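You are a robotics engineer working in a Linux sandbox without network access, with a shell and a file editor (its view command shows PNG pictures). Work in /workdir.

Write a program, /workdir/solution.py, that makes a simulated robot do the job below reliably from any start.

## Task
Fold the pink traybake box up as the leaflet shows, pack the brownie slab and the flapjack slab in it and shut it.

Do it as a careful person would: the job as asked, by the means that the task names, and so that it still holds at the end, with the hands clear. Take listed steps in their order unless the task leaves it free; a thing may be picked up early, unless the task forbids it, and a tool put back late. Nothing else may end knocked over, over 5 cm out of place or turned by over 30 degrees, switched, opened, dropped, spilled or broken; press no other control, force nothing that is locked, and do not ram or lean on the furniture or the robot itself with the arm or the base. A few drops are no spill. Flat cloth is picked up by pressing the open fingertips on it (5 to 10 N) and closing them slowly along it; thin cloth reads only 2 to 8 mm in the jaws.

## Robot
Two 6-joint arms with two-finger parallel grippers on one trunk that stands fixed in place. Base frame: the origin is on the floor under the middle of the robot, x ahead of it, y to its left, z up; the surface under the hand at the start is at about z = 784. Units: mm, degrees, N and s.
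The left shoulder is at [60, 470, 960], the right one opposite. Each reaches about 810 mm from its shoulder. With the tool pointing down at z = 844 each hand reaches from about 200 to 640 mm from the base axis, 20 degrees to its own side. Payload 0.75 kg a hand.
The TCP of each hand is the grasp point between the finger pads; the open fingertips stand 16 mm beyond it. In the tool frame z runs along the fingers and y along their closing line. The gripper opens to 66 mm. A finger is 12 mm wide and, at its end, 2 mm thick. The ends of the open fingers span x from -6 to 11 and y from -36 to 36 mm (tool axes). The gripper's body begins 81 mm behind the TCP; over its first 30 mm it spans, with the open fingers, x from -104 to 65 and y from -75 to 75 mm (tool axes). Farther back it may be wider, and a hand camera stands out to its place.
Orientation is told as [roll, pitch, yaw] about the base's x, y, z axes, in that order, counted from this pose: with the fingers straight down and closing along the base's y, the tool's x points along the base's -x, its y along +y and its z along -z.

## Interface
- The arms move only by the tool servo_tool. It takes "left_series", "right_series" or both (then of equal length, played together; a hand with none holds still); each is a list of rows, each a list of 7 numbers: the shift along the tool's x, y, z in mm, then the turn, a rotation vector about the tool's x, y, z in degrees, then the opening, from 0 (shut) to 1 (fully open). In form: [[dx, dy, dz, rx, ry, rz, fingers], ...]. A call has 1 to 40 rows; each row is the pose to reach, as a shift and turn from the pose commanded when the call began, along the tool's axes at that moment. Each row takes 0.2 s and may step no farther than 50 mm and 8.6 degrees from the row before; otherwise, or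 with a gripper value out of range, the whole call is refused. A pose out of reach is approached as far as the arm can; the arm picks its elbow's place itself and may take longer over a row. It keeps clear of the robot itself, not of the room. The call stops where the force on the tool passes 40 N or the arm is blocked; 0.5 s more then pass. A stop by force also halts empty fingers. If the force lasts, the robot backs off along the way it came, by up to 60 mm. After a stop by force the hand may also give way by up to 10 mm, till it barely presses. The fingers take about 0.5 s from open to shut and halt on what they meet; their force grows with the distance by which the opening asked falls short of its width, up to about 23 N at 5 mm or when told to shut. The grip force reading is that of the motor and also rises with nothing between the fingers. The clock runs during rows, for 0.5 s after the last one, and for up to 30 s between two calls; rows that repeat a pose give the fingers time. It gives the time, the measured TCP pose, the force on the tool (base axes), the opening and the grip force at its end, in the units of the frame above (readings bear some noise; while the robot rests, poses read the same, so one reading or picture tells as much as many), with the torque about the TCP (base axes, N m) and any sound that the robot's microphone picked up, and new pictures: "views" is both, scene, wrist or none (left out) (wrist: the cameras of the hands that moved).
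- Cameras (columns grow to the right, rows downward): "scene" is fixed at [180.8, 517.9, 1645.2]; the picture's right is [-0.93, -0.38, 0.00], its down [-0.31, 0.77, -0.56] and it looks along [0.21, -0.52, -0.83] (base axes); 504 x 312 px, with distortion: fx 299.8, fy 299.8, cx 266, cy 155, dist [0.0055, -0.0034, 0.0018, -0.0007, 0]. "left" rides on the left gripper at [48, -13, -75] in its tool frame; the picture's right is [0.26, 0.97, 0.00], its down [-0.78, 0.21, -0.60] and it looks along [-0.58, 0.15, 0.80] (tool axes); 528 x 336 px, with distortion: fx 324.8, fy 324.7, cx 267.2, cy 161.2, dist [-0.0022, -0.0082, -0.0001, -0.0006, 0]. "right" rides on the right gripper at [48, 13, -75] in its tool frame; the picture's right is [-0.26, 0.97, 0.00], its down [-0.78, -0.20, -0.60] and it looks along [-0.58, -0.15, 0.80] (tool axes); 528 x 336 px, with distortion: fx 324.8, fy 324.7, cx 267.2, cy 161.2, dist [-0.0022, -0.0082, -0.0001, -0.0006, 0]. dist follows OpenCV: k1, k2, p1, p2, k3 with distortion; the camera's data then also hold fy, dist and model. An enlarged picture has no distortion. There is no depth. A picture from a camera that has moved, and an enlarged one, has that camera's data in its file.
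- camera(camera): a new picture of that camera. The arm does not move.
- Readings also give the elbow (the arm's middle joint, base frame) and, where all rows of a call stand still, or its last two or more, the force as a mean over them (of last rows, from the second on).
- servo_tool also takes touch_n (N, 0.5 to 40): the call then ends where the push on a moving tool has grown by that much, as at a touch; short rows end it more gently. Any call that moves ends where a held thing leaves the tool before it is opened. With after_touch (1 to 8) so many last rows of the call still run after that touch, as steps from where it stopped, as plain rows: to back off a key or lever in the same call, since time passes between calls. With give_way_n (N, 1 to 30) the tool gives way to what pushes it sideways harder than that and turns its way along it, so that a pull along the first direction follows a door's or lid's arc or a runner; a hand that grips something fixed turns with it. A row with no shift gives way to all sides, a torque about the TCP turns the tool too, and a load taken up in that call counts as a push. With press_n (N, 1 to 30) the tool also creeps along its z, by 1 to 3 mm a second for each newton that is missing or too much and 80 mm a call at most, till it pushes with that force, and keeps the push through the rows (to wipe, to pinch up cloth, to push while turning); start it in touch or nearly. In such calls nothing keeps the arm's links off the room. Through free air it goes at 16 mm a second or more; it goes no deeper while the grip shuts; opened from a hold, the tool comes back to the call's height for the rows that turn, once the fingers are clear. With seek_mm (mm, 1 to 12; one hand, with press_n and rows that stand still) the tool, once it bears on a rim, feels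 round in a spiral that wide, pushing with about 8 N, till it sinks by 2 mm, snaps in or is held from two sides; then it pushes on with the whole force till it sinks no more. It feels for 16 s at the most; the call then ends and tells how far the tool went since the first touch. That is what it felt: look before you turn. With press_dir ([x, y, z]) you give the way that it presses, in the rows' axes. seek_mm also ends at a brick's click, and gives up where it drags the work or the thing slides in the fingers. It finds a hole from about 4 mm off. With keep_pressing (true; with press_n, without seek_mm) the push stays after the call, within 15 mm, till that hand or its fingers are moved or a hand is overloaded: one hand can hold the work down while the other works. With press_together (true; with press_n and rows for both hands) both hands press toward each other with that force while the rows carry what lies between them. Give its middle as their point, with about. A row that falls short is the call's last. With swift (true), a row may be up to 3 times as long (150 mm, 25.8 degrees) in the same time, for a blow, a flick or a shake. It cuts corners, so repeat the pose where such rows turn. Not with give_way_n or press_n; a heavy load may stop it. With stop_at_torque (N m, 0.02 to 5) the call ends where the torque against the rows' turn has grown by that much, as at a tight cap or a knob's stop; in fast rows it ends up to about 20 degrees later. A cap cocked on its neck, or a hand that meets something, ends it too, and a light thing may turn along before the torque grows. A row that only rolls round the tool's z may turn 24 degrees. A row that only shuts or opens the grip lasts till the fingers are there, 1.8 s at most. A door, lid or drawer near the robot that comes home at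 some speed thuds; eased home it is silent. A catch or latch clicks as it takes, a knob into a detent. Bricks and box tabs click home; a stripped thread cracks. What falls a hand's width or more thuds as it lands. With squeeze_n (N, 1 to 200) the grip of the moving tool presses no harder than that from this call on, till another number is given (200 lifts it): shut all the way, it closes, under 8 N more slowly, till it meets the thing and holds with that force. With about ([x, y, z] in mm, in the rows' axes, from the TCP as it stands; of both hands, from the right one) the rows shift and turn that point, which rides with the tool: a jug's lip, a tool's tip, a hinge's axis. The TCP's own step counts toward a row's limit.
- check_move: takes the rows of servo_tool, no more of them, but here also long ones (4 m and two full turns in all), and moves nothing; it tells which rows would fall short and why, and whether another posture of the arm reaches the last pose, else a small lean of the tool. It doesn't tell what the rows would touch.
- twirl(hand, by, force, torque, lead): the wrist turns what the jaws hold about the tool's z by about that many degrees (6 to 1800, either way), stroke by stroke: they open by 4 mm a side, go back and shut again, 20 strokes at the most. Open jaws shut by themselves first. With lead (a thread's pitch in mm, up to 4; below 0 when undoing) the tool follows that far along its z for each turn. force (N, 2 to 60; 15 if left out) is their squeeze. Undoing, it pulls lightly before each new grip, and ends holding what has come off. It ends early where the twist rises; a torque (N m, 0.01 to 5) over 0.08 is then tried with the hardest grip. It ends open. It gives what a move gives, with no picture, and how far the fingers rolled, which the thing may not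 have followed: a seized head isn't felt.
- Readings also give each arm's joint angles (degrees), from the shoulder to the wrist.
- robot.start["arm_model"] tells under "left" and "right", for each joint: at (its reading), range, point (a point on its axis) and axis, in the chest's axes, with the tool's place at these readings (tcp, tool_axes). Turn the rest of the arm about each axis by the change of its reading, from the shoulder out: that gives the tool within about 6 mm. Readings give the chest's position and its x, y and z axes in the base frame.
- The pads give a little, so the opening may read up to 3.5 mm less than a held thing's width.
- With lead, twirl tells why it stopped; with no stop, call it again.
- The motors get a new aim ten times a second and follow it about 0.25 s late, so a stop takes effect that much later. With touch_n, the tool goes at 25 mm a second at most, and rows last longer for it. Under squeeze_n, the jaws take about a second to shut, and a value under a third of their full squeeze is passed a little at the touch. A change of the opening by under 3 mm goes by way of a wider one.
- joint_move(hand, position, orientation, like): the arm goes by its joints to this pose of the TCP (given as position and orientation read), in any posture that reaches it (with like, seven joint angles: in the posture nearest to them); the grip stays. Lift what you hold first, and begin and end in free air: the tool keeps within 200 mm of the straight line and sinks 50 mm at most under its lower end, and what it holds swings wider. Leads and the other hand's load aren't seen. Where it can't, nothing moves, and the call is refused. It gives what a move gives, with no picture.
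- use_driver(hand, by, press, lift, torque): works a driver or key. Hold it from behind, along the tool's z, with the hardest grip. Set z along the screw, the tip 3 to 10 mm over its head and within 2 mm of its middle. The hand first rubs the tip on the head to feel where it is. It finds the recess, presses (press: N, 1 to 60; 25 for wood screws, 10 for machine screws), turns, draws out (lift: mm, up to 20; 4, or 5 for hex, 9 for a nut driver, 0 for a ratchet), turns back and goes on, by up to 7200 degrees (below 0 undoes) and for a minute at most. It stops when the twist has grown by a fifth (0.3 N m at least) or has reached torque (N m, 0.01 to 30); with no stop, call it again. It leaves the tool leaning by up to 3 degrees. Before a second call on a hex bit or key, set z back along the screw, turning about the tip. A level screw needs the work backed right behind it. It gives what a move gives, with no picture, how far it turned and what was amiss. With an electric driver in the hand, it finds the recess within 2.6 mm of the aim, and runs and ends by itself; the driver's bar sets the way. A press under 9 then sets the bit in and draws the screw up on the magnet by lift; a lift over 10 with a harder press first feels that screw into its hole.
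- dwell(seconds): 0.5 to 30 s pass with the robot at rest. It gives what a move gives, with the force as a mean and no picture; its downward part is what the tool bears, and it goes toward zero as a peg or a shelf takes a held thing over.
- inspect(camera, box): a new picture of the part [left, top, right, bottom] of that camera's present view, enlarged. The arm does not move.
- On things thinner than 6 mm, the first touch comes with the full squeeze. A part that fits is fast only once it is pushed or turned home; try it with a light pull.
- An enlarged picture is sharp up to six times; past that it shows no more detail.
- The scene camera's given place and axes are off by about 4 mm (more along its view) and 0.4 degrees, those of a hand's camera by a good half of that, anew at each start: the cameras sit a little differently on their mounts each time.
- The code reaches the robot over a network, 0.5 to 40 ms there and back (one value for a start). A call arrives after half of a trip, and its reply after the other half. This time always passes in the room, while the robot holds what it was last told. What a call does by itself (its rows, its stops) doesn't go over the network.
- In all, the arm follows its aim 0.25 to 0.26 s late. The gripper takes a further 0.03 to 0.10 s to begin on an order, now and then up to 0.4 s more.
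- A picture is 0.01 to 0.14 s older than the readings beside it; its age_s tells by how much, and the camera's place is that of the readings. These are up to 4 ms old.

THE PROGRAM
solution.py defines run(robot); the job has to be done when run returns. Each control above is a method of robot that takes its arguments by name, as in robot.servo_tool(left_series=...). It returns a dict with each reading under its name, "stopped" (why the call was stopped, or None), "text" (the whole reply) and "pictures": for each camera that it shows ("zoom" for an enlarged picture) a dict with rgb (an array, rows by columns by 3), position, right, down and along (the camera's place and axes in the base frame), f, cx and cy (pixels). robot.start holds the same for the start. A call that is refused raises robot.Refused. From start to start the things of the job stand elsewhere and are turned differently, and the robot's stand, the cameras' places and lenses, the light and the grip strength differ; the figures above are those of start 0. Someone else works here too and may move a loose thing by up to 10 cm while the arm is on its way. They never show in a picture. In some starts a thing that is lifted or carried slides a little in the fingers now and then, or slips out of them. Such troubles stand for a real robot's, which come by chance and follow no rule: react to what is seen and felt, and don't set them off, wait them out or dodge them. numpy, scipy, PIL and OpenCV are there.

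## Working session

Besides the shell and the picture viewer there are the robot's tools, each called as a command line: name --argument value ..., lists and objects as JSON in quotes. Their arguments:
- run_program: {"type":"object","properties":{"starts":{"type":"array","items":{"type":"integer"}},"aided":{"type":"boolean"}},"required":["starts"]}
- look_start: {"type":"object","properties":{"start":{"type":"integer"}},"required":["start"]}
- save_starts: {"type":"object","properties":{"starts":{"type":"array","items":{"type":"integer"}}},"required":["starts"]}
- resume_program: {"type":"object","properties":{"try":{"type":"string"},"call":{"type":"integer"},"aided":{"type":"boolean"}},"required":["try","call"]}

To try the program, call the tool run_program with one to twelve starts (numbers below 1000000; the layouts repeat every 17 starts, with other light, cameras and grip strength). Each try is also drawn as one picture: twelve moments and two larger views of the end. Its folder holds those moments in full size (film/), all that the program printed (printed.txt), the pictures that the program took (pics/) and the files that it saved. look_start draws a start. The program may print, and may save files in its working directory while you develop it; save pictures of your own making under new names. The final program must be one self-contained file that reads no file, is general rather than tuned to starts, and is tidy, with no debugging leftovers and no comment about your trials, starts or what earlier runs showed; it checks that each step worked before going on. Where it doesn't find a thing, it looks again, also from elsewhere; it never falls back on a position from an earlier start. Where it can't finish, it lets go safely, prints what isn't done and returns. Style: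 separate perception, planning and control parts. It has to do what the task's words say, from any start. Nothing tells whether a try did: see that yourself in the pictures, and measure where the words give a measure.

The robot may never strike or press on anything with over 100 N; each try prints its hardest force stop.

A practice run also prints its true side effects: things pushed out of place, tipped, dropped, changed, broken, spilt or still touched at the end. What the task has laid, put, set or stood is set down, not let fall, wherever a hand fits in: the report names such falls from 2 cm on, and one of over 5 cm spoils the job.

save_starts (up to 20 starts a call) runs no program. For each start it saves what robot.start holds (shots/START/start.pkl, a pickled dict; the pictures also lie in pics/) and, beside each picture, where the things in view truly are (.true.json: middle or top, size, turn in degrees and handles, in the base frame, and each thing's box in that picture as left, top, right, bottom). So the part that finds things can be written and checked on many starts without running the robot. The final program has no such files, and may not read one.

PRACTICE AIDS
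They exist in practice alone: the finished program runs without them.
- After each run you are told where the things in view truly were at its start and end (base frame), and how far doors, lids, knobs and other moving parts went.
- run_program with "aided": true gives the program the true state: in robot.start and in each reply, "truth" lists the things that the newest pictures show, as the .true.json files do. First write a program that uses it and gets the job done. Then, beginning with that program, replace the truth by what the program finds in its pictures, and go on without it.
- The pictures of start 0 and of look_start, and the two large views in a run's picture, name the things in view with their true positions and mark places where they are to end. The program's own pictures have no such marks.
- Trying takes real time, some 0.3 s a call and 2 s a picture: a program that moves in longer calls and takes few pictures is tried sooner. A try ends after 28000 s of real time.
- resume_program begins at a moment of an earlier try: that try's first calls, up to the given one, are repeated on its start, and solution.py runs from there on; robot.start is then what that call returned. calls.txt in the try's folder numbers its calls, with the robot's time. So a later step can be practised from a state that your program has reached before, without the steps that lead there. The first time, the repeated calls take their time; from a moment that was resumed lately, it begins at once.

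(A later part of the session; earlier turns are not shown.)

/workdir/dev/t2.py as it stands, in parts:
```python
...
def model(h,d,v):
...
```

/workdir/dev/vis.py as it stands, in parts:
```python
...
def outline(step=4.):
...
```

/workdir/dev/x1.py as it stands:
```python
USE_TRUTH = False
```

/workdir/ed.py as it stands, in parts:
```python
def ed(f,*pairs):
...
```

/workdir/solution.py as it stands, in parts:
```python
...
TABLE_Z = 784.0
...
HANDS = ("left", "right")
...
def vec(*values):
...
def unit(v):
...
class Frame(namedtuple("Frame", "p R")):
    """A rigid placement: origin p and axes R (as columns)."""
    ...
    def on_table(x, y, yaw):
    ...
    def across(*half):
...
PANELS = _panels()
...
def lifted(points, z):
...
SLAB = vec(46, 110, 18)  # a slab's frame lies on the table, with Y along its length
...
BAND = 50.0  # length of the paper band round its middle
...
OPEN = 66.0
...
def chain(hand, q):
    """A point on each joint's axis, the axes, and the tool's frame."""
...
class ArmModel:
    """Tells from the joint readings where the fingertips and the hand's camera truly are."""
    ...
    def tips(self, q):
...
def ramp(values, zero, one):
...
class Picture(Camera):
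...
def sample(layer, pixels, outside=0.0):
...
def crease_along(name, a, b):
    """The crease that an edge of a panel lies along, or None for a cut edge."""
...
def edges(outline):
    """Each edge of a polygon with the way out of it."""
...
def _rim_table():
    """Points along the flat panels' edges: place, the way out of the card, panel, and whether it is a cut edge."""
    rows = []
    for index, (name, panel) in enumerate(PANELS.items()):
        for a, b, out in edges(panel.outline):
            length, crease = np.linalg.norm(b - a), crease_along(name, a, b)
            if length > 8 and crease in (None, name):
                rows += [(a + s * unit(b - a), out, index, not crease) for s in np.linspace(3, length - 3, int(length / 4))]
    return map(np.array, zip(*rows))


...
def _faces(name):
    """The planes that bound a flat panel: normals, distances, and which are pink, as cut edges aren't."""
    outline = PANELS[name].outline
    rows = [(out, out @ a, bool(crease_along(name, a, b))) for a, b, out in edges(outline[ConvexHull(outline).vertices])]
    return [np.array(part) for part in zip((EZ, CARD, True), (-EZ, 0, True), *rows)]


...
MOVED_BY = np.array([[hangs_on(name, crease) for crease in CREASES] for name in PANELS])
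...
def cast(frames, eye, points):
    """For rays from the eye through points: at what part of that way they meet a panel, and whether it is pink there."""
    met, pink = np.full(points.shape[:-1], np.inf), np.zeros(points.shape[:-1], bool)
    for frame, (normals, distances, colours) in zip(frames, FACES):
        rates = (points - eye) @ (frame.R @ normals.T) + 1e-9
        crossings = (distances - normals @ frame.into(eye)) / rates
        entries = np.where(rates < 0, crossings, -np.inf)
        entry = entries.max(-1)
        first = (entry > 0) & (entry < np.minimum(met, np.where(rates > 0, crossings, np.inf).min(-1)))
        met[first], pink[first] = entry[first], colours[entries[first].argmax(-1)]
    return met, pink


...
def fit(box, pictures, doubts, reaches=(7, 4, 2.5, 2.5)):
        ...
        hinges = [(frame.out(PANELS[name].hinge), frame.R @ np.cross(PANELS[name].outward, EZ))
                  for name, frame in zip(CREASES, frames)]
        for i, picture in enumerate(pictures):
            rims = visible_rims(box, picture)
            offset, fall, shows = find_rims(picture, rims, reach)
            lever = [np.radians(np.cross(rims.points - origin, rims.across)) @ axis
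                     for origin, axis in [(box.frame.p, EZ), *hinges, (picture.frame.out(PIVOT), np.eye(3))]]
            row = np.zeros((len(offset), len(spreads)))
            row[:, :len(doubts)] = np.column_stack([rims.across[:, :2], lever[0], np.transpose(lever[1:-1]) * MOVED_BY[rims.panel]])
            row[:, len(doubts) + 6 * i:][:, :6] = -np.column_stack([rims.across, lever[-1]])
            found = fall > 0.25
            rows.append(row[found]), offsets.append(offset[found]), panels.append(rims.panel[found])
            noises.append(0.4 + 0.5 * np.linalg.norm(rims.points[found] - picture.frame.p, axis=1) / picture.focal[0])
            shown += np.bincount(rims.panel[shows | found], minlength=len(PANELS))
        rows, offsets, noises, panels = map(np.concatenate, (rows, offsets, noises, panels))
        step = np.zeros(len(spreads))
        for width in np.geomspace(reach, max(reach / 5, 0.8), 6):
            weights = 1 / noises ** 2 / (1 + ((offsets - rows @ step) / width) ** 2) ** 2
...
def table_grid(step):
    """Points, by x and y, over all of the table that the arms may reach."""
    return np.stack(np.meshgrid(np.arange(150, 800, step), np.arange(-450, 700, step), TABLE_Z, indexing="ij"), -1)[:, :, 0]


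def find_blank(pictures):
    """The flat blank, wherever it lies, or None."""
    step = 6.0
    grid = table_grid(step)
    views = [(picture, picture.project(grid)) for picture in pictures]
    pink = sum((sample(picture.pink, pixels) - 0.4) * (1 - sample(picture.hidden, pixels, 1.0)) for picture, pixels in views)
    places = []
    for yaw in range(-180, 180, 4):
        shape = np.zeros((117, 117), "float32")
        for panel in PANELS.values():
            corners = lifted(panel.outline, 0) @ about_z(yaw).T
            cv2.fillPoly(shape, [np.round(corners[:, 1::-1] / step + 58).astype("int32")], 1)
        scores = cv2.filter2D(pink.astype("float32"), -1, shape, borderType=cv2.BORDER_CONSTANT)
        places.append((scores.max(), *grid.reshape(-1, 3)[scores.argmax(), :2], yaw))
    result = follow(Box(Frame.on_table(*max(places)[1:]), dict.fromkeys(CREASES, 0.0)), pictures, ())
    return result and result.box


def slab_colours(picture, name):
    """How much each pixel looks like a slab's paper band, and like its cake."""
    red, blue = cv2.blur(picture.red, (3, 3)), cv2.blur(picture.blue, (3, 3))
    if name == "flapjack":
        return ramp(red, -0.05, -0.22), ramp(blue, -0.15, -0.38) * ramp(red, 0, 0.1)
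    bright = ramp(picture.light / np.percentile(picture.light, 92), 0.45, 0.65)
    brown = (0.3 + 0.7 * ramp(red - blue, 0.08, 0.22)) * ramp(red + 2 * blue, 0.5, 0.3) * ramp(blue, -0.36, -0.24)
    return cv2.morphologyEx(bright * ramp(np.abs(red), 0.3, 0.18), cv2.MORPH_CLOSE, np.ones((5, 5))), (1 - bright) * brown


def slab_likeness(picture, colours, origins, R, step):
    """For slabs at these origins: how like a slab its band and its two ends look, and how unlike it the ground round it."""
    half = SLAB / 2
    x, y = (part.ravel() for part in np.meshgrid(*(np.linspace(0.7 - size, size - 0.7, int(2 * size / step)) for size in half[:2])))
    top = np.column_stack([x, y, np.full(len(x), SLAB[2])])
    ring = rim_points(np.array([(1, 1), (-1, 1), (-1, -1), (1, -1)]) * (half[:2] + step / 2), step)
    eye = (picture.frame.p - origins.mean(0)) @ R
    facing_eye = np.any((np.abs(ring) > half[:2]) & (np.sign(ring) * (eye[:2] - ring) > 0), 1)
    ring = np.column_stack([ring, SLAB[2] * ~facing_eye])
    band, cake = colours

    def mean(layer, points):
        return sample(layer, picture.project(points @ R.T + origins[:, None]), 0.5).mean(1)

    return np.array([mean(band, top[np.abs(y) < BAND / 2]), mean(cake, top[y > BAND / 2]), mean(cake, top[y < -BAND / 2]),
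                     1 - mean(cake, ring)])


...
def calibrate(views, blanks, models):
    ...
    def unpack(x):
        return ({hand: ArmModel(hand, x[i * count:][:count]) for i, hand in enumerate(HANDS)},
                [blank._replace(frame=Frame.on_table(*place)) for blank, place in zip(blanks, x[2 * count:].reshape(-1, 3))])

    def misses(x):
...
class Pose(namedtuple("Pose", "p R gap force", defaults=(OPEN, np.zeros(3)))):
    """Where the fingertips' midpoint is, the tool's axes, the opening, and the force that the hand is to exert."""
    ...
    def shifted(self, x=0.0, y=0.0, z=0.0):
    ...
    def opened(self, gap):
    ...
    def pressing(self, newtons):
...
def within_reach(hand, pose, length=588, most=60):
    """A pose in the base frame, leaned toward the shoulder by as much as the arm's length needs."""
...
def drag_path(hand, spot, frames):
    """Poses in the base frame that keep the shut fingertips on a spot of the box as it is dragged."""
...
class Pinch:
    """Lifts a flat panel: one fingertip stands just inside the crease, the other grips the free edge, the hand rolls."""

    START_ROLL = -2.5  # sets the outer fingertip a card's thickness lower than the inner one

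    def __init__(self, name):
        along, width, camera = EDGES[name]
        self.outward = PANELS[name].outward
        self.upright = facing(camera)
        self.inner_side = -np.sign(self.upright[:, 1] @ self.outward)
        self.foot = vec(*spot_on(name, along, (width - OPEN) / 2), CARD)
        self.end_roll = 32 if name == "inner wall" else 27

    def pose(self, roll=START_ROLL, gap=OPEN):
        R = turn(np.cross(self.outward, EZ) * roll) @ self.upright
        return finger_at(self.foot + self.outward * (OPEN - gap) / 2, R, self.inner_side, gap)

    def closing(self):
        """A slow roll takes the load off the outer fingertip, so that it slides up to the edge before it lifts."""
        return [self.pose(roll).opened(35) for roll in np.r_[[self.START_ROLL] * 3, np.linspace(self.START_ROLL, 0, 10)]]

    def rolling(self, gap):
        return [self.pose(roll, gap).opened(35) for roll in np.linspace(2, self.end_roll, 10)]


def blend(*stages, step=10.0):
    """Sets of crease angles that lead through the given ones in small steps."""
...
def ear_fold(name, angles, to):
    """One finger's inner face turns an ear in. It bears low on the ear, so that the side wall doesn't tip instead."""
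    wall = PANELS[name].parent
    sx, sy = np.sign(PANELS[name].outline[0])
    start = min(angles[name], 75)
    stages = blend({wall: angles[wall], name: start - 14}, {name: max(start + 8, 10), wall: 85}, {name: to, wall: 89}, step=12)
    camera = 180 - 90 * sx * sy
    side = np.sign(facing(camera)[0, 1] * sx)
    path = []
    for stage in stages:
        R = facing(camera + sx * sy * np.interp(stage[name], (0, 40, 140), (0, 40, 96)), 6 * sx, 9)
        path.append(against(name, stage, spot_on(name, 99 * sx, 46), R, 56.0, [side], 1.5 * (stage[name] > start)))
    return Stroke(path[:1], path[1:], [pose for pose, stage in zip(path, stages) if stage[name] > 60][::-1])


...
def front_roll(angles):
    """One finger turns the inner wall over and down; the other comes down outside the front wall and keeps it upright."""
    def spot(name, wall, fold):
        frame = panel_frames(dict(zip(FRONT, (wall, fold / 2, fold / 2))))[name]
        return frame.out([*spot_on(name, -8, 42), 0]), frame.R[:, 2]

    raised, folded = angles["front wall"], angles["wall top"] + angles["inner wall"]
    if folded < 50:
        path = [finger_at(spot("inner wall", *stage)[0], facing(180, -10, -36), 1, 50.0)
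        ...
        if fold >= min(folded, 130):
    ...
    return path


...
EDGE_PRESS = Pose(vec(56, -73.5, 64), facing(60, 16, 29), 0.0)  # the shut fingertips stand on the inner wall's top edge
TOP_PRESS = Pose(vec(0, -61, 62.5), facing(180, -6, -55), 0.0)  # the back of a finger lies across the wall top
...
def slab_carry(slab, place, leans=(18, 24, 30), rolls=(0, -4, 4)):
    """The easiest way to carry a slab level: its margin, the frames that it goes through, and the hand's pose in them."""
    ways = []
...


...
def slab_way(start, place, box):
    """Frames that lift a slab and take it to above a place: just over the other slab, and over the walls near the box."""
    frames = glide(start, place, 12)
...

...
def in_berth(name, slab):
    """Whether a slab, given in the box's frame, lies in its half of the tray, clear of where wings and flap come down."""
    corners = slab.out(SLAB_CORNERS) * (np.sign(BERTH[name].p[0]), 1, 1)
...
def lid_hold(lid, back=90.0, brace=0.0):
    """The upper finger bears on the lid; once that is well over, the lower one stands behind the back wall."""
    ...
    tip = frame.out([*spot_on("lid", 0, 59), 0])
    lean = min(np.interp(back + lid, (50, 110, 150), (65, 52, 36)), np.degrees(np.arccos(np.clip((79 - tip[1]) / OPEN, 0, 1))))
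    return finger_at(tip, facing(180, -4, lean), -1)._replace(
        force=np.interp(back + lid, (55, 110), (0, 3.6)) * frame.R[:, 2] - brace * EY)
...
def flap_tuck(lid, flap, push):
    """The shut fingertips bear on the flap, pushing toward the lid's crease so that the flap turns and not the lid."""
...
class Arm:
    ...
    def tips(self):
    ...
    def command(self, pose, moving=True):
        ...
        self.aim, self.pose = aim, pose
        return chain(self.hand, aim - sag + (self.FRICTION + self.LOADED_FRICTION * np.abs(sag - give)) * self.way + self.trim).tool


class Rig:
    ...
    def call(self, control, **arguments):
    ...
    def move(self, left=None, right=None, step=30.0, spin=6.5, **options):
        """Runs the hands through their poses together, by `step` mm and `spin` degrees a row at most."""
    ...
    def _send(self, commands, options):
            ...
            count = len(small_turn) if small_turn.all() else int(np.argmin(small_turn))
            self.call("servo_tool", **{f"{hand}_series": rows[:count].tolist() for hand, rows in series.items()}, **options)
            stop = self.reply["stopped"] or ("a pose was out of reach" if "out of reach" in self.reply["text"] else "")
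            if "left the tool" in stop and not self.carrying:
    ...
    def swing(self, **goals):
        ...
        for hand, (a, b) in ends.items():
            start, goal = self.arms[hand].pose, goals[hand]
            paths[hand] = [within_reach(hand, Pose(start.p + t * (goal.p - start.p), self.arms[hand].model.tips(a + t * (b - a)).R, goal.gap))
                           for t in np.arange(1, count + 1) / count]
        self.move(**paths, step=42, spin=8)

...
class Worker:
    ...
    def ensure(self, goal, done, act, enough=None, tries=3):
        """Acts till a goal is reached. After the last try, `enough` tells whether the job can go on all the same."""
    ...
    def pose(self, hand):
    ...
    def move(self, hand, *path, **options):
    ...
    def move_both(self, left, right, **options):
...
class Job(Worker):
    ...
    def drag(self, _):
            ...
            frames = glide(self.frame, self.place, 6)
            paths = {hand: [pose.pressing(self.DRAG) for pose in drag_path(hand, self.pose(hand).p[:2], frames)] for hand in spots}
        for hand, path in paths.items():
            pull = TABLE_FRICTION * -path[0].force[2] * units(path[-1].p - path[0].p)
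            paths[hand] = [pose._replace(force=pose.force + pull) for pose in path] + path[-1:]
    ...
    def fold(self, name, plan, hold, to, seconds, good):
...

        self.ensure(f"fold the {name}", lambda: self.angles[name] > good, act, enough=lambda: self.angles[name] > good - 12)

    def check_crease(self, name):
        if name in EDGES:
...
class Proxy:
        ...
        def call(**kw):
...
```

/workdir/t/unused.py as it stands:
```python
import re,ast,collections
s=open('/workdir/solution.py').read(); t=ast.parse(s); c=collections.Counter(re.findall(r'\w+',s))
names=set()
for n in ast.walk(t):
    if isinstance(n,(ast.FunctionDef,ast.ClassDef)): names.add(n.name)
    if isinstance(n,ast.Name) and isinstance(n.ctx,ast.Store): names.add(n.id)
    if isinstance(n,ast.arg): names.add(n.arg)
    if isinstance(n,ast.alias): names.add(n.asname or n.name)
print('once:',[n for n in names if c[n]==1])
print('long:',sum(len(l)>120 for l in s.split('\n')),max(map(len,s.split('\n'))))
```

```bash
cd /workdir && sed -n 331,620p src/e_job.py
```

```text
                    enough=lambda: min(map(self.angles.get, names)) > 78, tries=2)

    def raise_front(self):
        def act(_):
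            self.start_crease("inner wall")
            self.keep_in_place()
            self.hold("left", HOLD_TRAY)
            self.stroke("right", front_raise(self.angles), 8)
            self.angles.update(zip(FRONT, (50, 1, 12)))
            self.look_whether_folded(*FRONT)

        self.ensure("raise the front wall", lambda: self.angles["front wall"] > 35, act)

    def lock_front(self):
        self.bring_to(work_place((70, 115), 112, self.slabs.values()))
        self.ensure("lock the inner wall's tabs", lambda: self.locked, self.lock_tabs, tries=5)

    def front_stands(self):
        return self.angles["front wall"] > 83

    def lock_tabs(self, _):
        self.keep_in_place()
        self.rig.clicked &= self.front_stands()
        if not self.rig.clicked:
            self.roll_front()
            self.close_wall()
            self.start_tabs()
            self.look_at_front()
        if self.front_stands():
            self.press_tabs_home()
            self.look_at_front()
        if self.front_stands() and self.rig.clicked:
            self.fixed = LOCKED

    def roll_front(self):
        """The right hand rolls the inner wall over the ears, and ends astride the front wall."""
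        self.hold("left", HOLD_BACK_WALL)
        astride = wall_squeeze(-2, 22).shifted(y=4)
        if self.front_stands():
            self.hover("right", wall_squeeze(-2, 34))
            self.move("right", wall_squeeze(-2, 34), astride, step=15)
        else:
            start, *path = front_roll(self.angles)
            self.hover("right", start.shifted(y=-25))
            self.move("right", start.shifted(y=-20), start)
            self.move("right", *path, astride, step=10)
        self.angles.update(SPRUNG_OPEN)

    def close_wall(self):
        """The jaws rock the inner wall till its tabs have slid over the base to their slots."""
        for _ in range(5):
            self.move("right", wall_squeeze(-4, 12), wall_squeeze(-14), wall_squeeze(-14), wall_squeeze(-2))
            if self.rig.arms["right"].width < 10.3:
                return
            self.move("right", *[wall_squeeze(0, 17)] * 2)
        raise Trouble("the inner wall doesn't come close to the front wall")

    def start_tabs(self):
        """The jaws pry the tabs down into their slots; if these don't click, the left hand helps."""
        for helped in (False, False, True, True):
            if not self.rig.clicked:
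                self.move("right", *[wall_squeeze(-5, 14).shifted(y=2)] * 2)
                self.move("right", *[wall_squeeze(-5)] * 3)
                if helped:
                    self.press_edge()
                self.move("right", *[wall_squeeze(lean).pressing(22) for lean in (-5, -2, 1, 4, 7)])
                if helped:
                    self.move("left", EDGE_PRESS, EDGE_PRESS.shifted(z=12), EDGE_PRESS.shifted(y=70, z=40))
        self.move("right", self.pose("right").opened(16).shifted(y=3).pressing(8), *[wall_squeeze(0, OPEN)] * 3)

    def press_edge(self):
        aside = EDGE_PRESS.shifted(y=70, z=40)
        self.hover("left", aside)
        self.move("left", aside, EDGE_PRESS.shifted(z=14))
        self.move("left", EDGE_PRESS.shifted(z=6), *[EDGE_PRESS._replace(force=t * vec(-3, -5, -20)) for t in (0, 0.3, 0.6, 0.85, 1)])

    def press_tabs_home(self):
        self.hold("left", HOLD_BACK_WALL)
        self.hover("right", TOP_PRESS)
        self.move("right", TOP_PRESS.shifted(z=5), *[TOP_PRESS.pressing(newtons) for newtons in (0, 7, 14, 18, 21, 23, 25)])
        self.rig.wait(2)
        self.move("right", TOP_PRESS.shifted(z=12), TOP_PRESS.shifted(y=-45, z=60).opened(OPEN))

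    def look_at_front(self):
        self.make_way("right", -50)
        self.hover("right", vantage(-90))
        self.look(*FRONT, guesses=(SPRUNG_OPEN, LOCKED))
        if self.front_stands():
            self.angles.update(LOCKED)

    # ---- packing ----

    def pack(self):
        for name, farthest in zip(SLABS, (115, 85)):
            waiting = [slab for other, slab in self.slabs.items() if not self.packed(other)]
            self.place = work_place((70, farthest), 112, waiting)
            self.ensure(f"pack the {name}", lambda: self.packed(name), partial(self.pack_slab, name), tries=6)

    def packed(self, name):
        return name in self.slabs and in_berth(name, self.frame.inverse().times(self.slabs[name]))

    def sight_slab(self, name, expected):
        """Where the right hand's camera shows a slab; it should be near where it is expected."""
        picture = self.eyes.hand("right")
        slab = follow_slab(picture, name, expected) or find_slab(picture, name, self.frame)
        if not slab:
            raise Trouble(f"the {name} isn't where it was")
        height = TABLE_Z + CARD * in_tray(self.frame, slab) if lies_flat(slab) else slab.p[2]
        return Frame(vec(*slab.p[:2], height), about_z(expected.yaw + wrap(slab.yaw - expected.yaw, 180)))

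    def sight_from_above(self, name, expected, grip):
        self.hover("right", sighting(grip).placed(self.frame.inverse().times(expected)))
        return self.sight_slab(name, expected)

    def pack_slab(self, name, attempt):
        self.slabs.pop(name, None)
        self.bring_to(self.place, 1.4)
        self.make_way("right", 50)
        slab = self.look_around(lambda picture: find_slab(picture, name, self.frame), from_afar=attempt % 2 == 0)
        if not slab:
            raise Trouble(f"the {name} isn't to be seen")
        for _ in range(3):
            carry = slab_carry(slab, self.frame.times(BERTH[name]))
            to_box = (carry.margin > 4 and lies_flat(slab)) or in_tray(self.frame, slab)
            if not to_box:
                carry = slab_fetch(slab, self.frame, self.slabs.values())
            slab = self.sight_from_above(name, carry.frames[0], carry.grip)
            if off_place(slab, carry.frames[0]) < 1.5:
                grip = self.pick_up(name, slab, carry.grip)
                self.set_down(name, grip, None if to_box else carry.frames[-1])
                return

    def pick_up(self, name, slab, grip):
        """Takes a slab in the right hand; gives the hand's pose in the slab's frame."""
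        wide, gap = grip.opened(SLAB[0] + 8 if in_tray(self.frame, slab) else OPEN), SLAB[0] - 13
        self.rig.move(right=[wide.shifted(z=z).placed(slab) for z in (40, 26, 26)])
        seen = self.sight_slab(name, slab) if lies_flat(slab) else slab
        if off_place(seen, slab) > 1.5:
            raise Trouble(f"the {name} has been moved")
        self.rig.move(right=[wide.shifted(z=z).placed(seen) for z in (22, 0)], step=12)
        self.rig.grasp("right", gap, self.GENTLE)
        self.check_grip(name)
        return Pose(seen.into(self.rig.arms["right"].tips.p) * (0, 1, 1), grip.R, gap)

    def check_grip(self, name):
        arm = self.rig.arms["right"]
        self.rig.carrying = arm.pose.gap + 3 < arm.width < SLAB[0] + 4
        if not self.rig.carrying:
            raise Trouble(f"the {name} isn't in the jaws")

    def held_at(self, grip):
        return self.rig.arms["right"].tips.times(Frame(grip.p, grip.R).inverse())

    def set_down(self, name, grip, place):
        """Takes the held slab to a place on the table or, with none given, to its berth; failing that, back."""
        start = self.held_at(grip)
        self.look()
        place = place or self.frame.times(BERTH[name])
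        for goal in (place, place, Frame(start.p, about_z(start.yaw))):
            try:
                self.carry(name, grip, goal)
                break
            except Trouble as trouble:
                print(f"Trouble while carrying the {name}: {trouble}")
                self.rig.wait(1.5)
                self.check_grip(name)
        self.rig.release("right", SLAB[0] + 5 - self.rig.arms["right"].width)
        self.slabs[name] = self.sight_from_above(name, goal, grip)
        self.look()

    def carry(self, name, grip, place):
        """Carries the held slab, no higher than need be, and lowers it till it rests."""
        way = [grip.placed(frame) for frame in slab_way(self.held_at(grip), place, self.frame)]
        self.rig.move(right=way + way[-1:] + [grip.shifted(z=z).placed(place) for z in (30, 24)])
        self.rig.settle("right")
        self.check_grip(name)
        self.rig.move(right=[grip.pressing(2.5).placed(place)], step=8)

    # ---- shutting ----

    def fold_lid_panels(self):
        self.bring_to(Frame.on_table(405, -35, 0))
        for name in ("near wing", "far wing", "flap"):
            self.start_crease(name)
        for side in SIDES:
            self.fold(f"{side} wing", wing_fold, HOLD_LID, 160, 10, good=87)
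        self.fold("flap", flap_fold, HOLD_LID, 110, 8, good=52)

    def raise_back(self):
        ears = [f"{side} back ear" for side in SIDES]

        def act(attempt):
            self.keep_in_place()
            self.grip_wall()
            if self.angles["back wall"] < 15:
                self.hover("left", vantage(110))
                self.look(*ears)
                for name in ears:
                    if self.angles[name] < 83 or attempt:
                        self.stroke("left", ear_nudge(name), 0.5)
            if slope("lid", self.angles) < 4:
                self.lift_lid()
            self.stroke("left", back_raise(self.angles), 10)
            self.angles.update(zip(BACK, (42, 9)))
            self.look_whether_folded(*BACK)

        self.ensure("raise the back wall and lid", lambda: self.angles["back wall"] > 33, act)

    def lift_lid(self):
        """Lifts the lid by its flap, so that its edge stays off the table."""
        path = flap_lift(self.angles)
        start = path[0].opened(40)
        self.hover("left", start.shifted(*(-40 * start.R[:, 2])))
        self.move("left", start.shifted(*(-40 * start.R[:, 2])), start, step=15)
        self.move("left", path[0], path[0])
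        self.move("left", *path, step=15)
        self.rig.wait(3)
        self.move("left", *[path[-1].opened(OPEN)] * 3)
        self.angles["lid"] = 8.0
        self.look(*BACK)

    def is_shut(self):
        return slope("lid", self.angles) > 173 and self.angles["back wall"] > 80 and self.angles["flap"] > 40

    def shut(self):
        def act(_):
            self.keep_in_place()
            self.lower_lid()
            self.tuck_flap()
            self.press_lid()

        self.ensure("shut the lid", self.is_shut, act)

    def lower_lid(self):
        brace = front_brace()
        self.rise("right")
        self.rig.swing(right=brace.shifted(y=-25, z=35).placed(self.frame))
        self.move("right", brace.shifted(y=-8))
        start = {"back wall": np.clip(self.angles["back wall"] - 4, 38, 86), "lid": self.angles["lid"]}
        stages = blend(start, {"back wall": 90, "lid": max(20, start["lid"])}, {"lid": 60}, step=8)
        path = [lid_hold(stage["lid"], stage["back wall"]) for stage in stages]
        self.hover("left", path[0].shifted(y=150, z=100))
        self.move("left", path[0].shifted(y=130, z=100), path[0].shifted(y=60, z=25), path[0])
        self.move_both(path, [front_brace(max(0, -pose.force[1] - 1)) for pose in path], step=8)
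        self.move("right", brace.shifted(y=-12))
        self.angles.update(stages[-1])
        self.sees("lid", "flap")

    def tuck_flap(self):
        lid, flap = slope("lid", self.angles) - 90, self.angles["flap"]
        start = flap_tuck(lid, flap - 22, 0)
        self.move("right", front_brace().shifted(y=-35), start.shifted(y=-40), start)
        steps = np.linspace(0, 1, 7)
        self.move_both([lid_hold(60, brace=3.5 * t) for t in steps],
                       [flap_tuck(lid + t * (62 - lid), flap + t * (110 - flap), 4.5 * t) for t in steps], step=5)
        self.move_both([lid_hold(a, brace=3.5) for a in (65, 70, 75)], [flap_tuck(a, 110, 4.5) for a in (65, 70, 75)], step=5)
        self.move_both([lid_hold(76)] * 2, [flap_tuck(75, 100, 0), flap_tuck(75, 100, 0).shifted(y=-25, z=12)], step=8)

    def press_lid(self):
        self.move("left", *[lid_hold(a) for a in (80, 85, 90)], lid_hold(90).pressing(6), step=5)
        self.rig.wait(8)
        self.move("left", lid_hold(90).pressing(0), lid_hold(90).pressing(0).shifted(y=6, z=15), step=4)
        self.angles.update(dict.fromkeys(BACK, 90.0))
        self.move("left", self.pose("left").shifted(y=90, z=130))
        self.park("right")
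        self.hover("left", vantage(0, 250))
        self.rig.wait(5)
        self.look(*BACK)


def run(robot):
    job = Job(robot)
    stages = [
        ("the box isn't folded up", (job.survey, job.square_up, job.start_creases, job.fold_sides, job.fold_ears,
                                     job.right_sides, job.raise_front, job.lock_front)),
        ("the slabs aren't both packed", (job.pack,)),
        ("the lid isn't shut", (job.fold_lid_panels, job.raise_back, job.shut)),
    ]
    try:
        while stages:
            for step in stages[0][1]:
                step()
            del stages[0]
        print("The box is folded, packed and shut.")
    except (Failure, Trouble) as failure:
        print(f"Not done ({failure}): {', '.join(undone for undone, _ in stages)}.")
    finally:
        job.back_off()
```

```bash
cd /workdir && cat ed.py && cat > t/tidy1.py <<'EOF'
import sys; sys.path.insert(0,"/workdir")
from ed import ed
ed('b',
'''                rows += [(a + s * unit(b - a), out, index, not crease) for s in np.linspace(3, length - 3, int(length / 4))]
''','''                spots = np.linspace(3, length - 3, int(length / 4))
                rows += [(a + spot * unit(b - a), out, index, not crease) for spot in spots]
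''',
'''    outline = PANELS[name].outline
    rows = [(out, out @ a, bool(crease_along(name, a, b))) for a, b, out in edges(outline[ConvexHull(outline).vertices])]
''','''    hull = PANELS[name].outline[ConvexHull(PANELS[name].outline).vertices]
    rows = [(out, out @ a, bool(crease_along(name, a, b))) for a, b, out in edges(hull)]
''',
'''"""For rays from the eye through points: at what part of that way they meet a panel, and whether it is pink there."""''',
'''"""For rays from the eye through points: how far along that way they meet a panel, and whether it is pink."""''',
'''            row[:, :len(doubts)] = np.column_stack([rims.across[:, :2], lever[0], np.transpose(lever[1:-1]) * MOVED_BY[rims.panel]])
''','''            row[:, :3] = np.column_stack([rims.across[:, :2], lever[0]])
            row[:, 3:len(doubts)] = np.transpose(lever[1:-1]) * MOVED_BY[rims.panel]
''',
'''    return np.stack(np.meshgrid(np.arange(150, 800, step), np.arange(-450, 700, step), TABLE_Z, indexing="ij"), -1)[:, :, 0]
''','''    x, y = np.meshgrid(np.arange(150, 800, step), np.arange(-450, 700, step), indexing="ij")
    return np.stack([x, y, np.full_like(x, TABLE_Z)], -1)
''',
'''    pink = sum((sample(picture.pink, pixels) - 0.4) * (1 - sample(picture.hidden, pixels, 1.0)) for picture, pixels in views)
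''','''    pink = sum((sample(picture.pink, pixels) - 0.4) * (1 - sample(picture.hidden, pixels, 1.0))
               for picture, pixels in views)
''',
'''    return cv2.morphologyEx(bright * ramp(np.abs(red), 0.3, 0.18), cv2.MORPH_CLOSE, np.ones((5, 5))), (1 - bright) * brown
''','''    white = cv2.morphologyEx(bright * ramp(np.abs(red), 0.3, 0.18), cv2.MORPH_CLOSE, np.ones((5, 5)))
    return white, (1 - bright) * brown
''',
'''"""For slabs at these origins: how like a slab its band and its two ends look, and how unlike it the ground round it."""''',
'''"""For slabs at these origins: how like a slab the band and the two ends look, and how unlike one the ground."""''',
'''    x, y = (part.ravel() for part in np.meshgrid(*(np.linspace(0.7 - size, size - 0.7, int(2 * size / step)) for size in half[:2])))
    top = np.column_stack([x, y, np.full(len(x), SLAB[2])])
''','''    lines = [np.linspace(0.7 - size, size - 0.7, int(2 * size / step)) for size in half[:2]]
    top = lifted(list(product(*lines)), SLAB[2])
''',
'''    band, cake = colours

''','''    (band, cake), y = colours, top[:, 1]

''',
'''    return np.array([mean(band, top[np.abs(y) < BAND / 2]), mean(cake, top[y > BAND / 2]), mean(cake, top[y < -BAND / 2]),
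                     1 - mean(cake, ring)])
''','''    return np.array([mean(band, top[np.abs(y) < BAND / 2]), mean(cake, top[y > BAND / 2]),
                     mean(cake, top[y < -BAND / 2]), 1 - mean(cake, ring)])
''',
'''        return ({hand: ArmModel(hand, x[i * count:][:count]) for i, hand in enumerate(HANDS)},
                [blank._replace(frame=Frame.on_table(*place)) for blank, place in zip(blanks, x[2 * count:].reshape(-1, 3))])
''','''        places = x[2 * count:].reshape(-1, 3)
        return ({hand: ArmModel(hand, x[i * count:][:count]) for i, hand in enumerate(HANDS)},
                [blank._replace(frame=Frame.on_table(*place)) for blank, place in zip(blanks, places)])
''')
ed('c',
'''"""Lifts a flat panel: one fingertip stands just inside the crease, the other grips the free edge, the hand rolls."""''',
'''"""Lifts a flat panel: one fingertip stands inside the crease, the other grips the free edge, the hand rolls."""''',
'''    stages = blend({wall: angles[wall], name: start - 14}, {name: max(start + 8, 10), wall: 85}, {name: to, wall: 89}, step=12)
''','''    stages = blend({wall: angles[wall], name: start - 14}, {wall: 85, name: max(start + 8, 10)},
                   {wall: 89, name: to}, step=12)
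''',
'''"""One finger turns the inner wall over and down; the other comes down outside the front wall and keeps it upright."""''',
'''"""One finger turns the inner wall over and down; the other comes down outside the front wall to keep it up."""''',
'''"""The easiest way to carry a slab level: its margin, the frames that it goes through, and the hand's pose in them."""''',
'''"""The easiest way to carry a slab level: its margin, the frames on the way, and the hand's pose in them."""''',
'''"""Frames that lift a slab and take it to above a place: just over the other slab, and over the walls near the box."""''',
'''"""Frames that take a slab to above a place: just over the other slab and, near the box, over its walls."""''',
'''"""Whether a slab, given in the box's frame, lies in its half of the tray, clear of where wings and flap come down."""''',
'''"""Whether a slab, in the box's frame, lies in its half of the tray, clear of where wings and flap come down."""''',
'''    lean = min(np.interp(back + lid, (50, 110, 150), (65, 52, 36)), np.degrees(np.arccos(np.clip((79 - tip[1]) / OPEN, 0, 1))))
''','''    behind_wall = np.degrees(np.arccos(np.clip((79 - tip[1]) / OPEN, 0, 1)))
    lean = min(np.interp(back + lid, (50, 110, 150), (65, 52, 36)), behind_wall)
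''')
ed('d',
'''        return chain(self.hand, aim - sag + (self.FRICTION + self.LOADED_FRICTION * np.abs(sag - give)) * self.way + self.trim).tool
''','''        friction = self.FRICTION + self.LOADED_FRICTION * np.abs(sag - give)
        return chain(self.hand, aim - sag + friction * self.way + self.trim).tool
''',
'''            self.call("servo_tool", **{f"{hand}_series": rows[:count].tolist() for hand, rows in series.items()}, **options)
''','''            arguments = {f"{hand}_series": rows[:count].tolist() for hand, rows in series.items()}
            self.call("servo_tool", **arguments, **options)
''',
'''            start, goal = self.arms[hand].pose, goals[hand]
            paths[hand] = [within_reach(hand, Pose(start.p + t * (goal.p - start.p), self.arms[hand].model.tips(a + t * (b - a)).R, goal.gap))
                           for t in np.arange(1, count + 1) / count]
''','''            start, goal, tips = self.arms[hand].pose.p, goals[hand], self.arms[hand].model.tips
            paths[hand] = [within_reach(hand, Pose(start + t * (goal.p - start), tips(a + t * (b - a)).R, goal.gap))
                           for t in np.arange(1, count + 1) / count]
''')
ed('e',
'''            paths = {hand: [pose.pressing(self.DRAG) for pose in drag_path(hand, self.pose(hand).p[:2], frames)] for hand in spots}
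''','''            paths = {hand: [pose.pressing(self.DRAG) for pose in drag_path(hand, self.pose(hand).p[:2], frames)]
                     for hand in spots}
''',
'''        self.ensure(f"fold the {name}", lambda: self.angles[name] > good, act, enough=lambda: self.angles[name] > good - 12)
''','''        self.ensure(f"fold the {name}", lambda: self.angles[name] > good, act,
                    enough=lambda: self.angles[name] > good - 12)
''',
'''        self.move("left", EDGE_PRESS.shifted(z=6), *[EDGE_PRESS._replace(force=t * vec(-3, -5, -20)) for t in (0, 0.3, 0.6, 0.85, 1)])
''','''        pressing = [EDGE_PRESS._replace(force=t * vec(-3, -5, -20)) for t in (0, 0.3, 0.6, 0.85, 1)]
        self.move("left", EDGE_PRESS.shifted(z=6), *pressing)
''',
'''        self.move("right", TOP_PRESS.shifted(z=5), *[TOP_PRESS.pressing(newtons) for newtons in (0, 7, 14, 18, 21, 23, 25)])
''','''        self.move("right", TOP_PRESS.shifted(z=5), *map(TOP_PRESS.pressing, (0, 7, 14, 18, 21, 23, 25)))
''',
'''        self.move_both([lid_hold(a, brace=3.5) for a in (65, 70, 75)], [flap_tuck(a, 110, 4.5) for a in (65, 70, 75)], step=5)
''','''        lids = (65, 70, 75)
        self.move_both([lid_hold(a, brace=3.5) for a in lids], [flap_tuck(a, 110, 4.5) for a in lids], step=5)
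''')
EOF
python3 t/tidy1.py && awk 'length>120 {print FILENAME":"FNR": "$0}' src/*.py; cat src/*.py > solution.py; python3 t/unused.py; python3 mk.py dev/x1.py; time python3 dry.py 5 | tail -3; cat src/*.py > solution.py
```

```text
def ed(f,*pairs):
    import glob
    p=glob.glob('/workdir/src/%s_*.py'%f)[0] if len(f)==1 else '/workdir/'+f
    s=open(p).read()
    for a,b in zip(pairs[::2],pairs[1::2]):
        if isinstance(a,tuple):
            i=s.index(a[0]); j=s.index(a[1],i+1) if a[1] else len(s); s=s[:i]+b+s[j:]
        else:
            assert a in s,('missing',a); s=s.replace(a,b)
    open(p,'w').write(s)
src/c_planning.py:199:         return [self.pose(roll).opened(35) for roll in np.r_[[self.START_ROLL] * 3, np.linspace(self.START_ROLL, 0, 10)]]
once: ['run']
long: 1 121
   shut/lower_lid l.palmz=16 r:FR=0
== back_off 0 t1044
== end 0 t1053
real	0m17.396s
user	0m17.161s
sys	0m0.308s
```

```bash
cd /workdir && python3 - <<'EOF'
from ed import ed
ed('c','''        return [self.pose(roll).opened(35) for roll in np.r_[[self.START_ROLL] * 3, np.linspace(self.START_ROLL, 0, 10)]]
''','''        rolls = np.r_[[self.START_ROLL] * 3, np.linspace(self.START_ROLL, 0, 10)]
        return [self.pose(roll).opened(35) for roll in rolls]
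''')
EOF
python3 mk.py dev/x1.py; python3 dry.py 5 | grep -i -E "trouble|error|Trace|== (pack|end)"; cat src/*.py > solution.py; python3 t/unused.py; python3 -c "import solution"; mkdir -p keep/r73 && cp src/*.py keep/r73/
```

```text
== pack 0 t699
== end 0 t1053
once: ['run']
long: 0 120
```

```bash
cd /workdir && cat src/*.py | cmp - solution.py && echo same; ls -d tries/* runs/* 2>/dev/null | tail -3; ls
```

```text
same
runs/070_start138
runs/071_start138
runs/072_start138
G.py
__pycache__
ar.py
ca.py
cl.py
design.py
dev
dry.py
ed.py
ev.py
geo.py
keep
lk.py
lv.py
mk.py
mk.sh
mont.py
o.sh
oo.sh
pics
pn.py
pv.py
rg.py
runs
sc.py
se.py
shots
sl.py
slabs.pkl
solution.py
src
src_v1
st.py
start0
sv.py
t
```

run_program --starts '[142,143,144,145,146,147,148,149,150,151,152,153]'

```text
start 142: the program ran to its end; ended at 1274 s after 658 calls; force stops 0; side effects: none; picture: runs/073_start142/film.png
truly, at the start (base frame, mm): pink traybake box middle [369.0, 133.0, 785.0], turned -10.0 degrees; brownie slab middle [342.0, -185.0, 793.0], turned 34.0 degrees; pink traybake box inside top [370.0, 134.0, 787.0], turned -10.0 degrees; flapjack slab middle [477.0, -157.0, 793.0], turned -172.0 degrees; pink traybake box inner wall middle [339.0, -36.0, 785.0], turned to -0.0 degrees (shut 90.0, open 0.0); pink traybake box wall top middle [345.0, -4.0, 785.0], turned to -0.0 degrees (shut 90.0, open 0.0); pink traybake box left side middle [260.0, 152.0, 785.0], turned to -0.0 degrees (shut 90.0, open 0.0); pink traybake box front wall middle [351.0, 28.0, 785.0], turned to -0.0 degrees (shut 90.0, open 0.0); pink traybake box left front ear middle [242.0, 51.0, 785.0], turned to -0.0 degrees (shut 90.0, open 0.0); pink traybake box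 back wall middle [388.0, 237.0, 785.0], turned to -0.0 degrees (shut 90.0, open 0.0); pink traybake box left back ear middle [278.0, 253.0, 785.0], turned to 0.0 degrees (shut 90.0, open 0.0); pink traybake box right side middle [479.0, 113.0, 785.0], turned to -0.0 degrees (shut 90.0, open 0.0); pink traybake box right front ear middle [461.0, 12.0, 785.0], turned to -0.0 degrees (shut 90.0, open 0.0); pink traybake box right back ear middle [497.0, 214.0, 785.0], turned to 0.0 degrees (shut 90.0, open 0.0); pink traybake box lid middle [406.0, 337.0, 785.0], turned to 0.0 degrees (shut 90.0, open 0.0); pink traybake box left lid wing middle [308.0, 358.0, 785.0], turned to 0.0 degrees (shut 90.0, open 0.0)
truly, at the end (base frame, mm): pink traybake box middle [403.0, -36.0, 785.0], turned -1.0 degrees; bundled apron middle [418.0, 752.0, 844.0], turned -82.0 degrees; pink traybake box wall top middle [402.0, -109.0, 844.0], turned to 92.3 degrees (shut 90.0, open 0.0); pink traybake box left front ear middle [350.0, -109.0, 815.0], turned to 89.6 degrees (shut 90.0, open 0.0); pink traybake box front wall middle [402.0, -113.0, 815.0], turned to 89.5 degrees (shut 90.0, open 0.0); pink traybake box inner wall middle [402.0, -106.0, 815.0], turned to 87.0 degrees (shut 90.0, open 0.0); pink traybake box lid flap middle [402.0, -101.0, 813.0], turned to 85.2 degrees (shut 90.0, open 0.0); bundled apron middle [420.0, 765.0, 806.0], turned -90.0 degrees; pink traybake box back wall middle [404.0, 42.0, 815.0], turned to 88.0 degrees (shut 90.0, open 0.0); pink traybake box lid middle [403.0, -29.0, 841.0], turned to 94.6 degrees (shut 90.0, open 0.0); pink traybake box left side middle [322.0, -35.0, 815.0], turned to 89.7 degrees (shut 90.0, open 0.0)
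truly, parts that move: pink traybake box inner wall turns from 90 (shut) to 0 (open) degrees: -0 at the start, -0 to 99.3 on the way, 87 at the end; pink traybake box wall top turns from 90 (shut) to 0 (open) degrees: -0 at the start, -0 to 96.4 on the way, 92.3 at the end; pink traybake box left side turns from 90 (shut) to 0 (open) degrees: -0 at the start, -0 to 149.4 on the way, 89.7 at the end; pink traybake box front wall turns from 90 (shut) to 0 (open) degrees: -0 at the start, -0.2 to 90.4 on the way, 89.5 at the end; pink traybake box left front ear turns from 90 (shut) to 0 (open) degrees: -0 at the start, -38.5 to 145.7 on the way, 89.6 at the end; pink traybake box back wall turns from 90 (shut) to 0 (open) degrees: -0 at the start, -0.7 to 90.4 on the way, 88 at the end; pink traybake box left back ear turns from 90 (shut) to 0 (open) degrees: 0 at the start, -38.5 to 146.1 on the way, 89.5 at the end; pink traybake box right side turns from 90 (shut) to 0 (open) degrees: -0 at the start, -0 to 146.9 on the way, 89.7 at the end
Trouble while carrying the flapjack: stopped in row 12 (right hand): the held thing left the tool; the commanded pose is now the measured one
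Trouble while trying to pack the flapjack: the flapjack isn't in the jaws
The box is folded, packed and shut.

start 143: the program ran to its end; ended at 1118 s after 549 calls; force stops 0; side effects: none; picture: runs/073_start143/film.png
truly, at the start (base frame, mm): pink traybake box middle [369.0, 90.0, 785.0], turned -27.0 degrees; brownie slab middle [280.0, -239.0, 793.0], turned -98.0 degrees; pink traybake box inside top [369.0, 91.0, 787.0], turned -27.0 degrees; flapjack slab middle [533.0, -222.0, 793.0], turned -16.0 degrees; pink traybake box front wall middle [321.0, -5.0, 785.0], turned to -0.0 degrees (shut 90.0, open 0.0); pink traybake box wall top middle [306.0, -34.0, 785.0], turned to -0.0 degrees (shut 90.0, open 0.0); pink traybake box left side middle [269.0, 140.0, 785.0], turned to -0.0 degrees (shut 90.0, open 0.0); pink traybake box right side middle [468.0, 40.0, 785.0], turned to -0.0 degrees (shut 90.0, open 0.0); pink traybake box left front ear middle [223.0, 48.0, 785.0], turned to -0.0 degrees (shut 90.0, open 0.0); pink traybake box right front ear middle [421.0, -52.0, 785.0], turned to -0.0 degrees (shut 90.0, open 0.0); pink traybake box inner wall middle [291.0, -63.0, 785.0], turned to -0.0 degrees (shut 90.0, open 0.0); pink traybake box back wall middle [417.0, 185.0, 785.0], turned to -0.0 degrees (shut 90.0, open 0.0); pink traybake box left back ear middle [316.0, 231.0, 785.0], turned to 0.0 degrees (shut 90.0, open 0.0); pink traybake box right back ear middle [514.0, 131.0, 785.0], turned to 0.0 degrees (shut 90.0, open 0.0); pink traybake box lid middle [462.0, 275.0, 785.0], turned to 0.0 degrees (shut 90.0, open 0.0); pink traybake box left lid wing middle [375.0, 323.0, 785.0], turned to 0.0 degrees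 (shut 90.0, open 0.0)
truly, at the end (base frame, mm): pink traybake box middle [396.0, -38.0, 785.0], turned -1.0 degrees; bundled apron middle [368.0, 702.0, 844.0], turned -82.0 degrees; bundled apron middle [370.0, 715.0, 806.0], turned -90.0 degrees; pink traybake box wall top middle [395.0, -111.0, 844.0], turned to 91.5 degrees (shut 90.0, open 0.0); pink traybake box left front ear middle [342.0, -110.0, 815.0], turned to 89.6 degrees (shut 90.0, open 0.0); pink traybake box front wall middle [395.0, -115.0, 815.0], turned to 89.5 degrees (shut 90.0, open 0.0); pink traybake box inner wall middle [395.0, -108.0, 815.0], turned to 87.9 degrees (shut 90.0, open 0.0); pink traybake box lid flap middle [395.0, -103.0, 813.0], turned to 85.2 degrees (shut 90.0, open 0.0); pink traybake box back wall middle [398.0, 40.0, 815.0], turned to 88.0 degrees (shut 90.0, open 0.0); pink traybake box lid middle [396.0, -31.0, 841.0], turned to 94.6 degrees (shut 90.0, open 0.0); pink traybake box left side middle [315.0, -36.0, 815.0], turned to 89.7 degrees (shut 90.0, open 0.0)
truly, parts that move: pink traybake box front wall turns from 90 (shut) to 0 (open) degrees: -0 at the start, -0.5 to 90.4 on the way, 89.5 at the end; pink traybake box wall top turns from 90 (shut) to 0 (open) degrees: -0 at the start, -0 to 97.5 on the way, 91.5 at the end; pink traybake box left side turns from 90 (shut) to 0 (open) degrees: -0 at the start, -0 to 149.2 on the way, 89.7 at the end; pink traybake box right side turns from 90 (shut) to 0 (open) degrees: -0 at the start, -0 to 146.9 on the way, 89.7 at the end; pink traybake box left front ear turns from 90 (shut) to 0 (open) degrees: -0 at the start, -37.7 to 146 on the way, 89.6 at the end; pink traybake box right front ear turns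 from 90 (shut) to 0 (open) degrees: -0 at the start, -27.9 to 150.4 on the way, 89.6 at the end; pink traybake box inner wall turns from 90 (shut) to 0 (open) degrees: -0 at the start, -0 to 110.6 on the way, 87.9 at the end; pink traybake box back wall turns from 90 (shut) to 0 (open) degrees: -0 at the start, -0.2 to 90.4 on the way, 88 at the end
The box is folded, packed and shut.

start 144: the program ran to its end; ended at 1100 s after 549 calls; force stops 0; side effects: none; picture: runs/073_start144/film.png
truly, at the start (base frame, mm): pink traybake box middle [370.0, 144.0, 785.0], turned -6.0 degrees; brownie slab middle [328.0, -135.0, 793.0], turned 177.0 degrees; pink traybake box inside top [370.0, 145.0, 787.0], turned -6.0 degrees; flapjack slab middle [547.0, -148.0, 793.0], turned 0.0 degrees; pink traybake box left front ear middle [248.0, 53.0, 785.0], turned to -0.0 degrees (shut 90.0, open 0.0); pink traybake box left side middle [259.0, 155.0, 785.0], turned to -0.0 degrees (shut 90.0, open 0.0); pink traybake box front wall middle [358.0, 38.0, 785.0], turned to -0.0 degrees (shut 90.0, open 0.0); pink traybake box wall top middle [355.0, 5.0, 785.0], turned to -0.0 degrees (shut 90.0, open 0.0); pink traybake box inner wall middle [351.0, -27.0, 785.0], turned to 0.0 degrees (shut 90.0, open 0.0); pink traybake box left back ear middle [270.0, 257.0, 785.0], turned to 0.0 degrees (shut 90.0, open 0.0); pink traybake box back wall middle [381.0, 249.0, 785.0], turned to -0.0 degrees (shut 90.0, open 0.0); pink traybake box right front ear middle [469.0, 30.0, 785.0], turned to -0.0 degrees (shut 90.0, open 0.0); pink traybake box right side middle [480.0, 132.0, 785.0], turned to -0.0 degrees (shut 90.0, open 0.0); pink traybake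 box right back ear middle [491.0, 234.0, 785.0], turned to 0.0 degrees (shut 90.0, open 0.0); pink traybake box left lid wing middle [293.0, 364.0, 785.0], turned to 0.0 degrees (shut 90.0, open 0.0); pink traybake box lid middle [392.0, 350.0, 785.0], turned to 0.0 degrees (shut 90.0, open 0.0)
truly, at the end (base frame, mm): pink traybake box middle [401.0, -38.0, 785.0], turned -1.0 degrees; pink traybake box wall top middle [399.0, -111.0, 844.0], turned to 92.0 degrees (shut 90.0, open 0.0); pink traybake box front wall middle [399.0, -115.0, 815.0], turned to 89.5 degrees (shut 90.0, open 0.0); pink traybake box inner wall middle [399.0, -108.0, 815.0], turned to 87.3 degrees (shut 90.0, open 0.0); pink traybake box lid flap middle [399.0, -103.0, 813.0], turned to 85.2 degrees (shut 90.0, open 0.0); bundled apron middle [418.0, 802.0, 844.0], turned -82.0 degrees; pink traybake box back wall middle [403.0, 40.0, 815.0], turned to 88.0 degrees (shut 90.0, open 0.0); bundled apron middle [420.0, 815.0, 806.0], turned -90.0 degrees; pink traybake box lid middle [401.0, -31.0, 841.0], turned to 94.6 degrees (shut 90.0, open 0.0)
truly, parts that move: pink traybake box left front ear turns from 90 (shut) to 0 (open) degrees: -0 at the start, -31.8 to 144.1 on the way, 89.6 at the end; pink traybake box left side turns from 90 (shut) to 0 (open) degrees: -0 at the start, -0 to 147.9 on the way, 89.7 at the end; pink traybake box front wall turns from 90 (shut) to 0 (open) degrees: -0 at the start, -0.2 to 90.4 on the way, 89.5 at the end; pink traybake box wall top turns from 90 (shut) to 0 (open) degrees: -0 at the start, -0 to 97.3 on the way, 92 at the end; pink traybake box inner wall turns from 90 (shut) to 0 (open) degrees: 0 at the start, 0 to 109.2 on the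 way, 87.3 at the end; pink traybake box left back ear turns from 90 (shut) to 0 (open) degrees: 0 at the start, -31.7 to 145.8 on the way, 89.5 at the end; pink traybake box back wall turns from 90 (shut) to 0 (open) degrees: -0 at the start, -0.3 to 90.4 on the way, 88 at the end; pink traybake box right front ear turns from 90 (shut) to 0 (open) degrees: -0 at the start, -33.2 to 151.3 on the way, 89.6 at the end
The box is folded, packed and shut.

start 145: the program ran to its end; ended at 1089 s after 541 calls; force stops 0; side effects: none; picture: runs/073_start145/film.png
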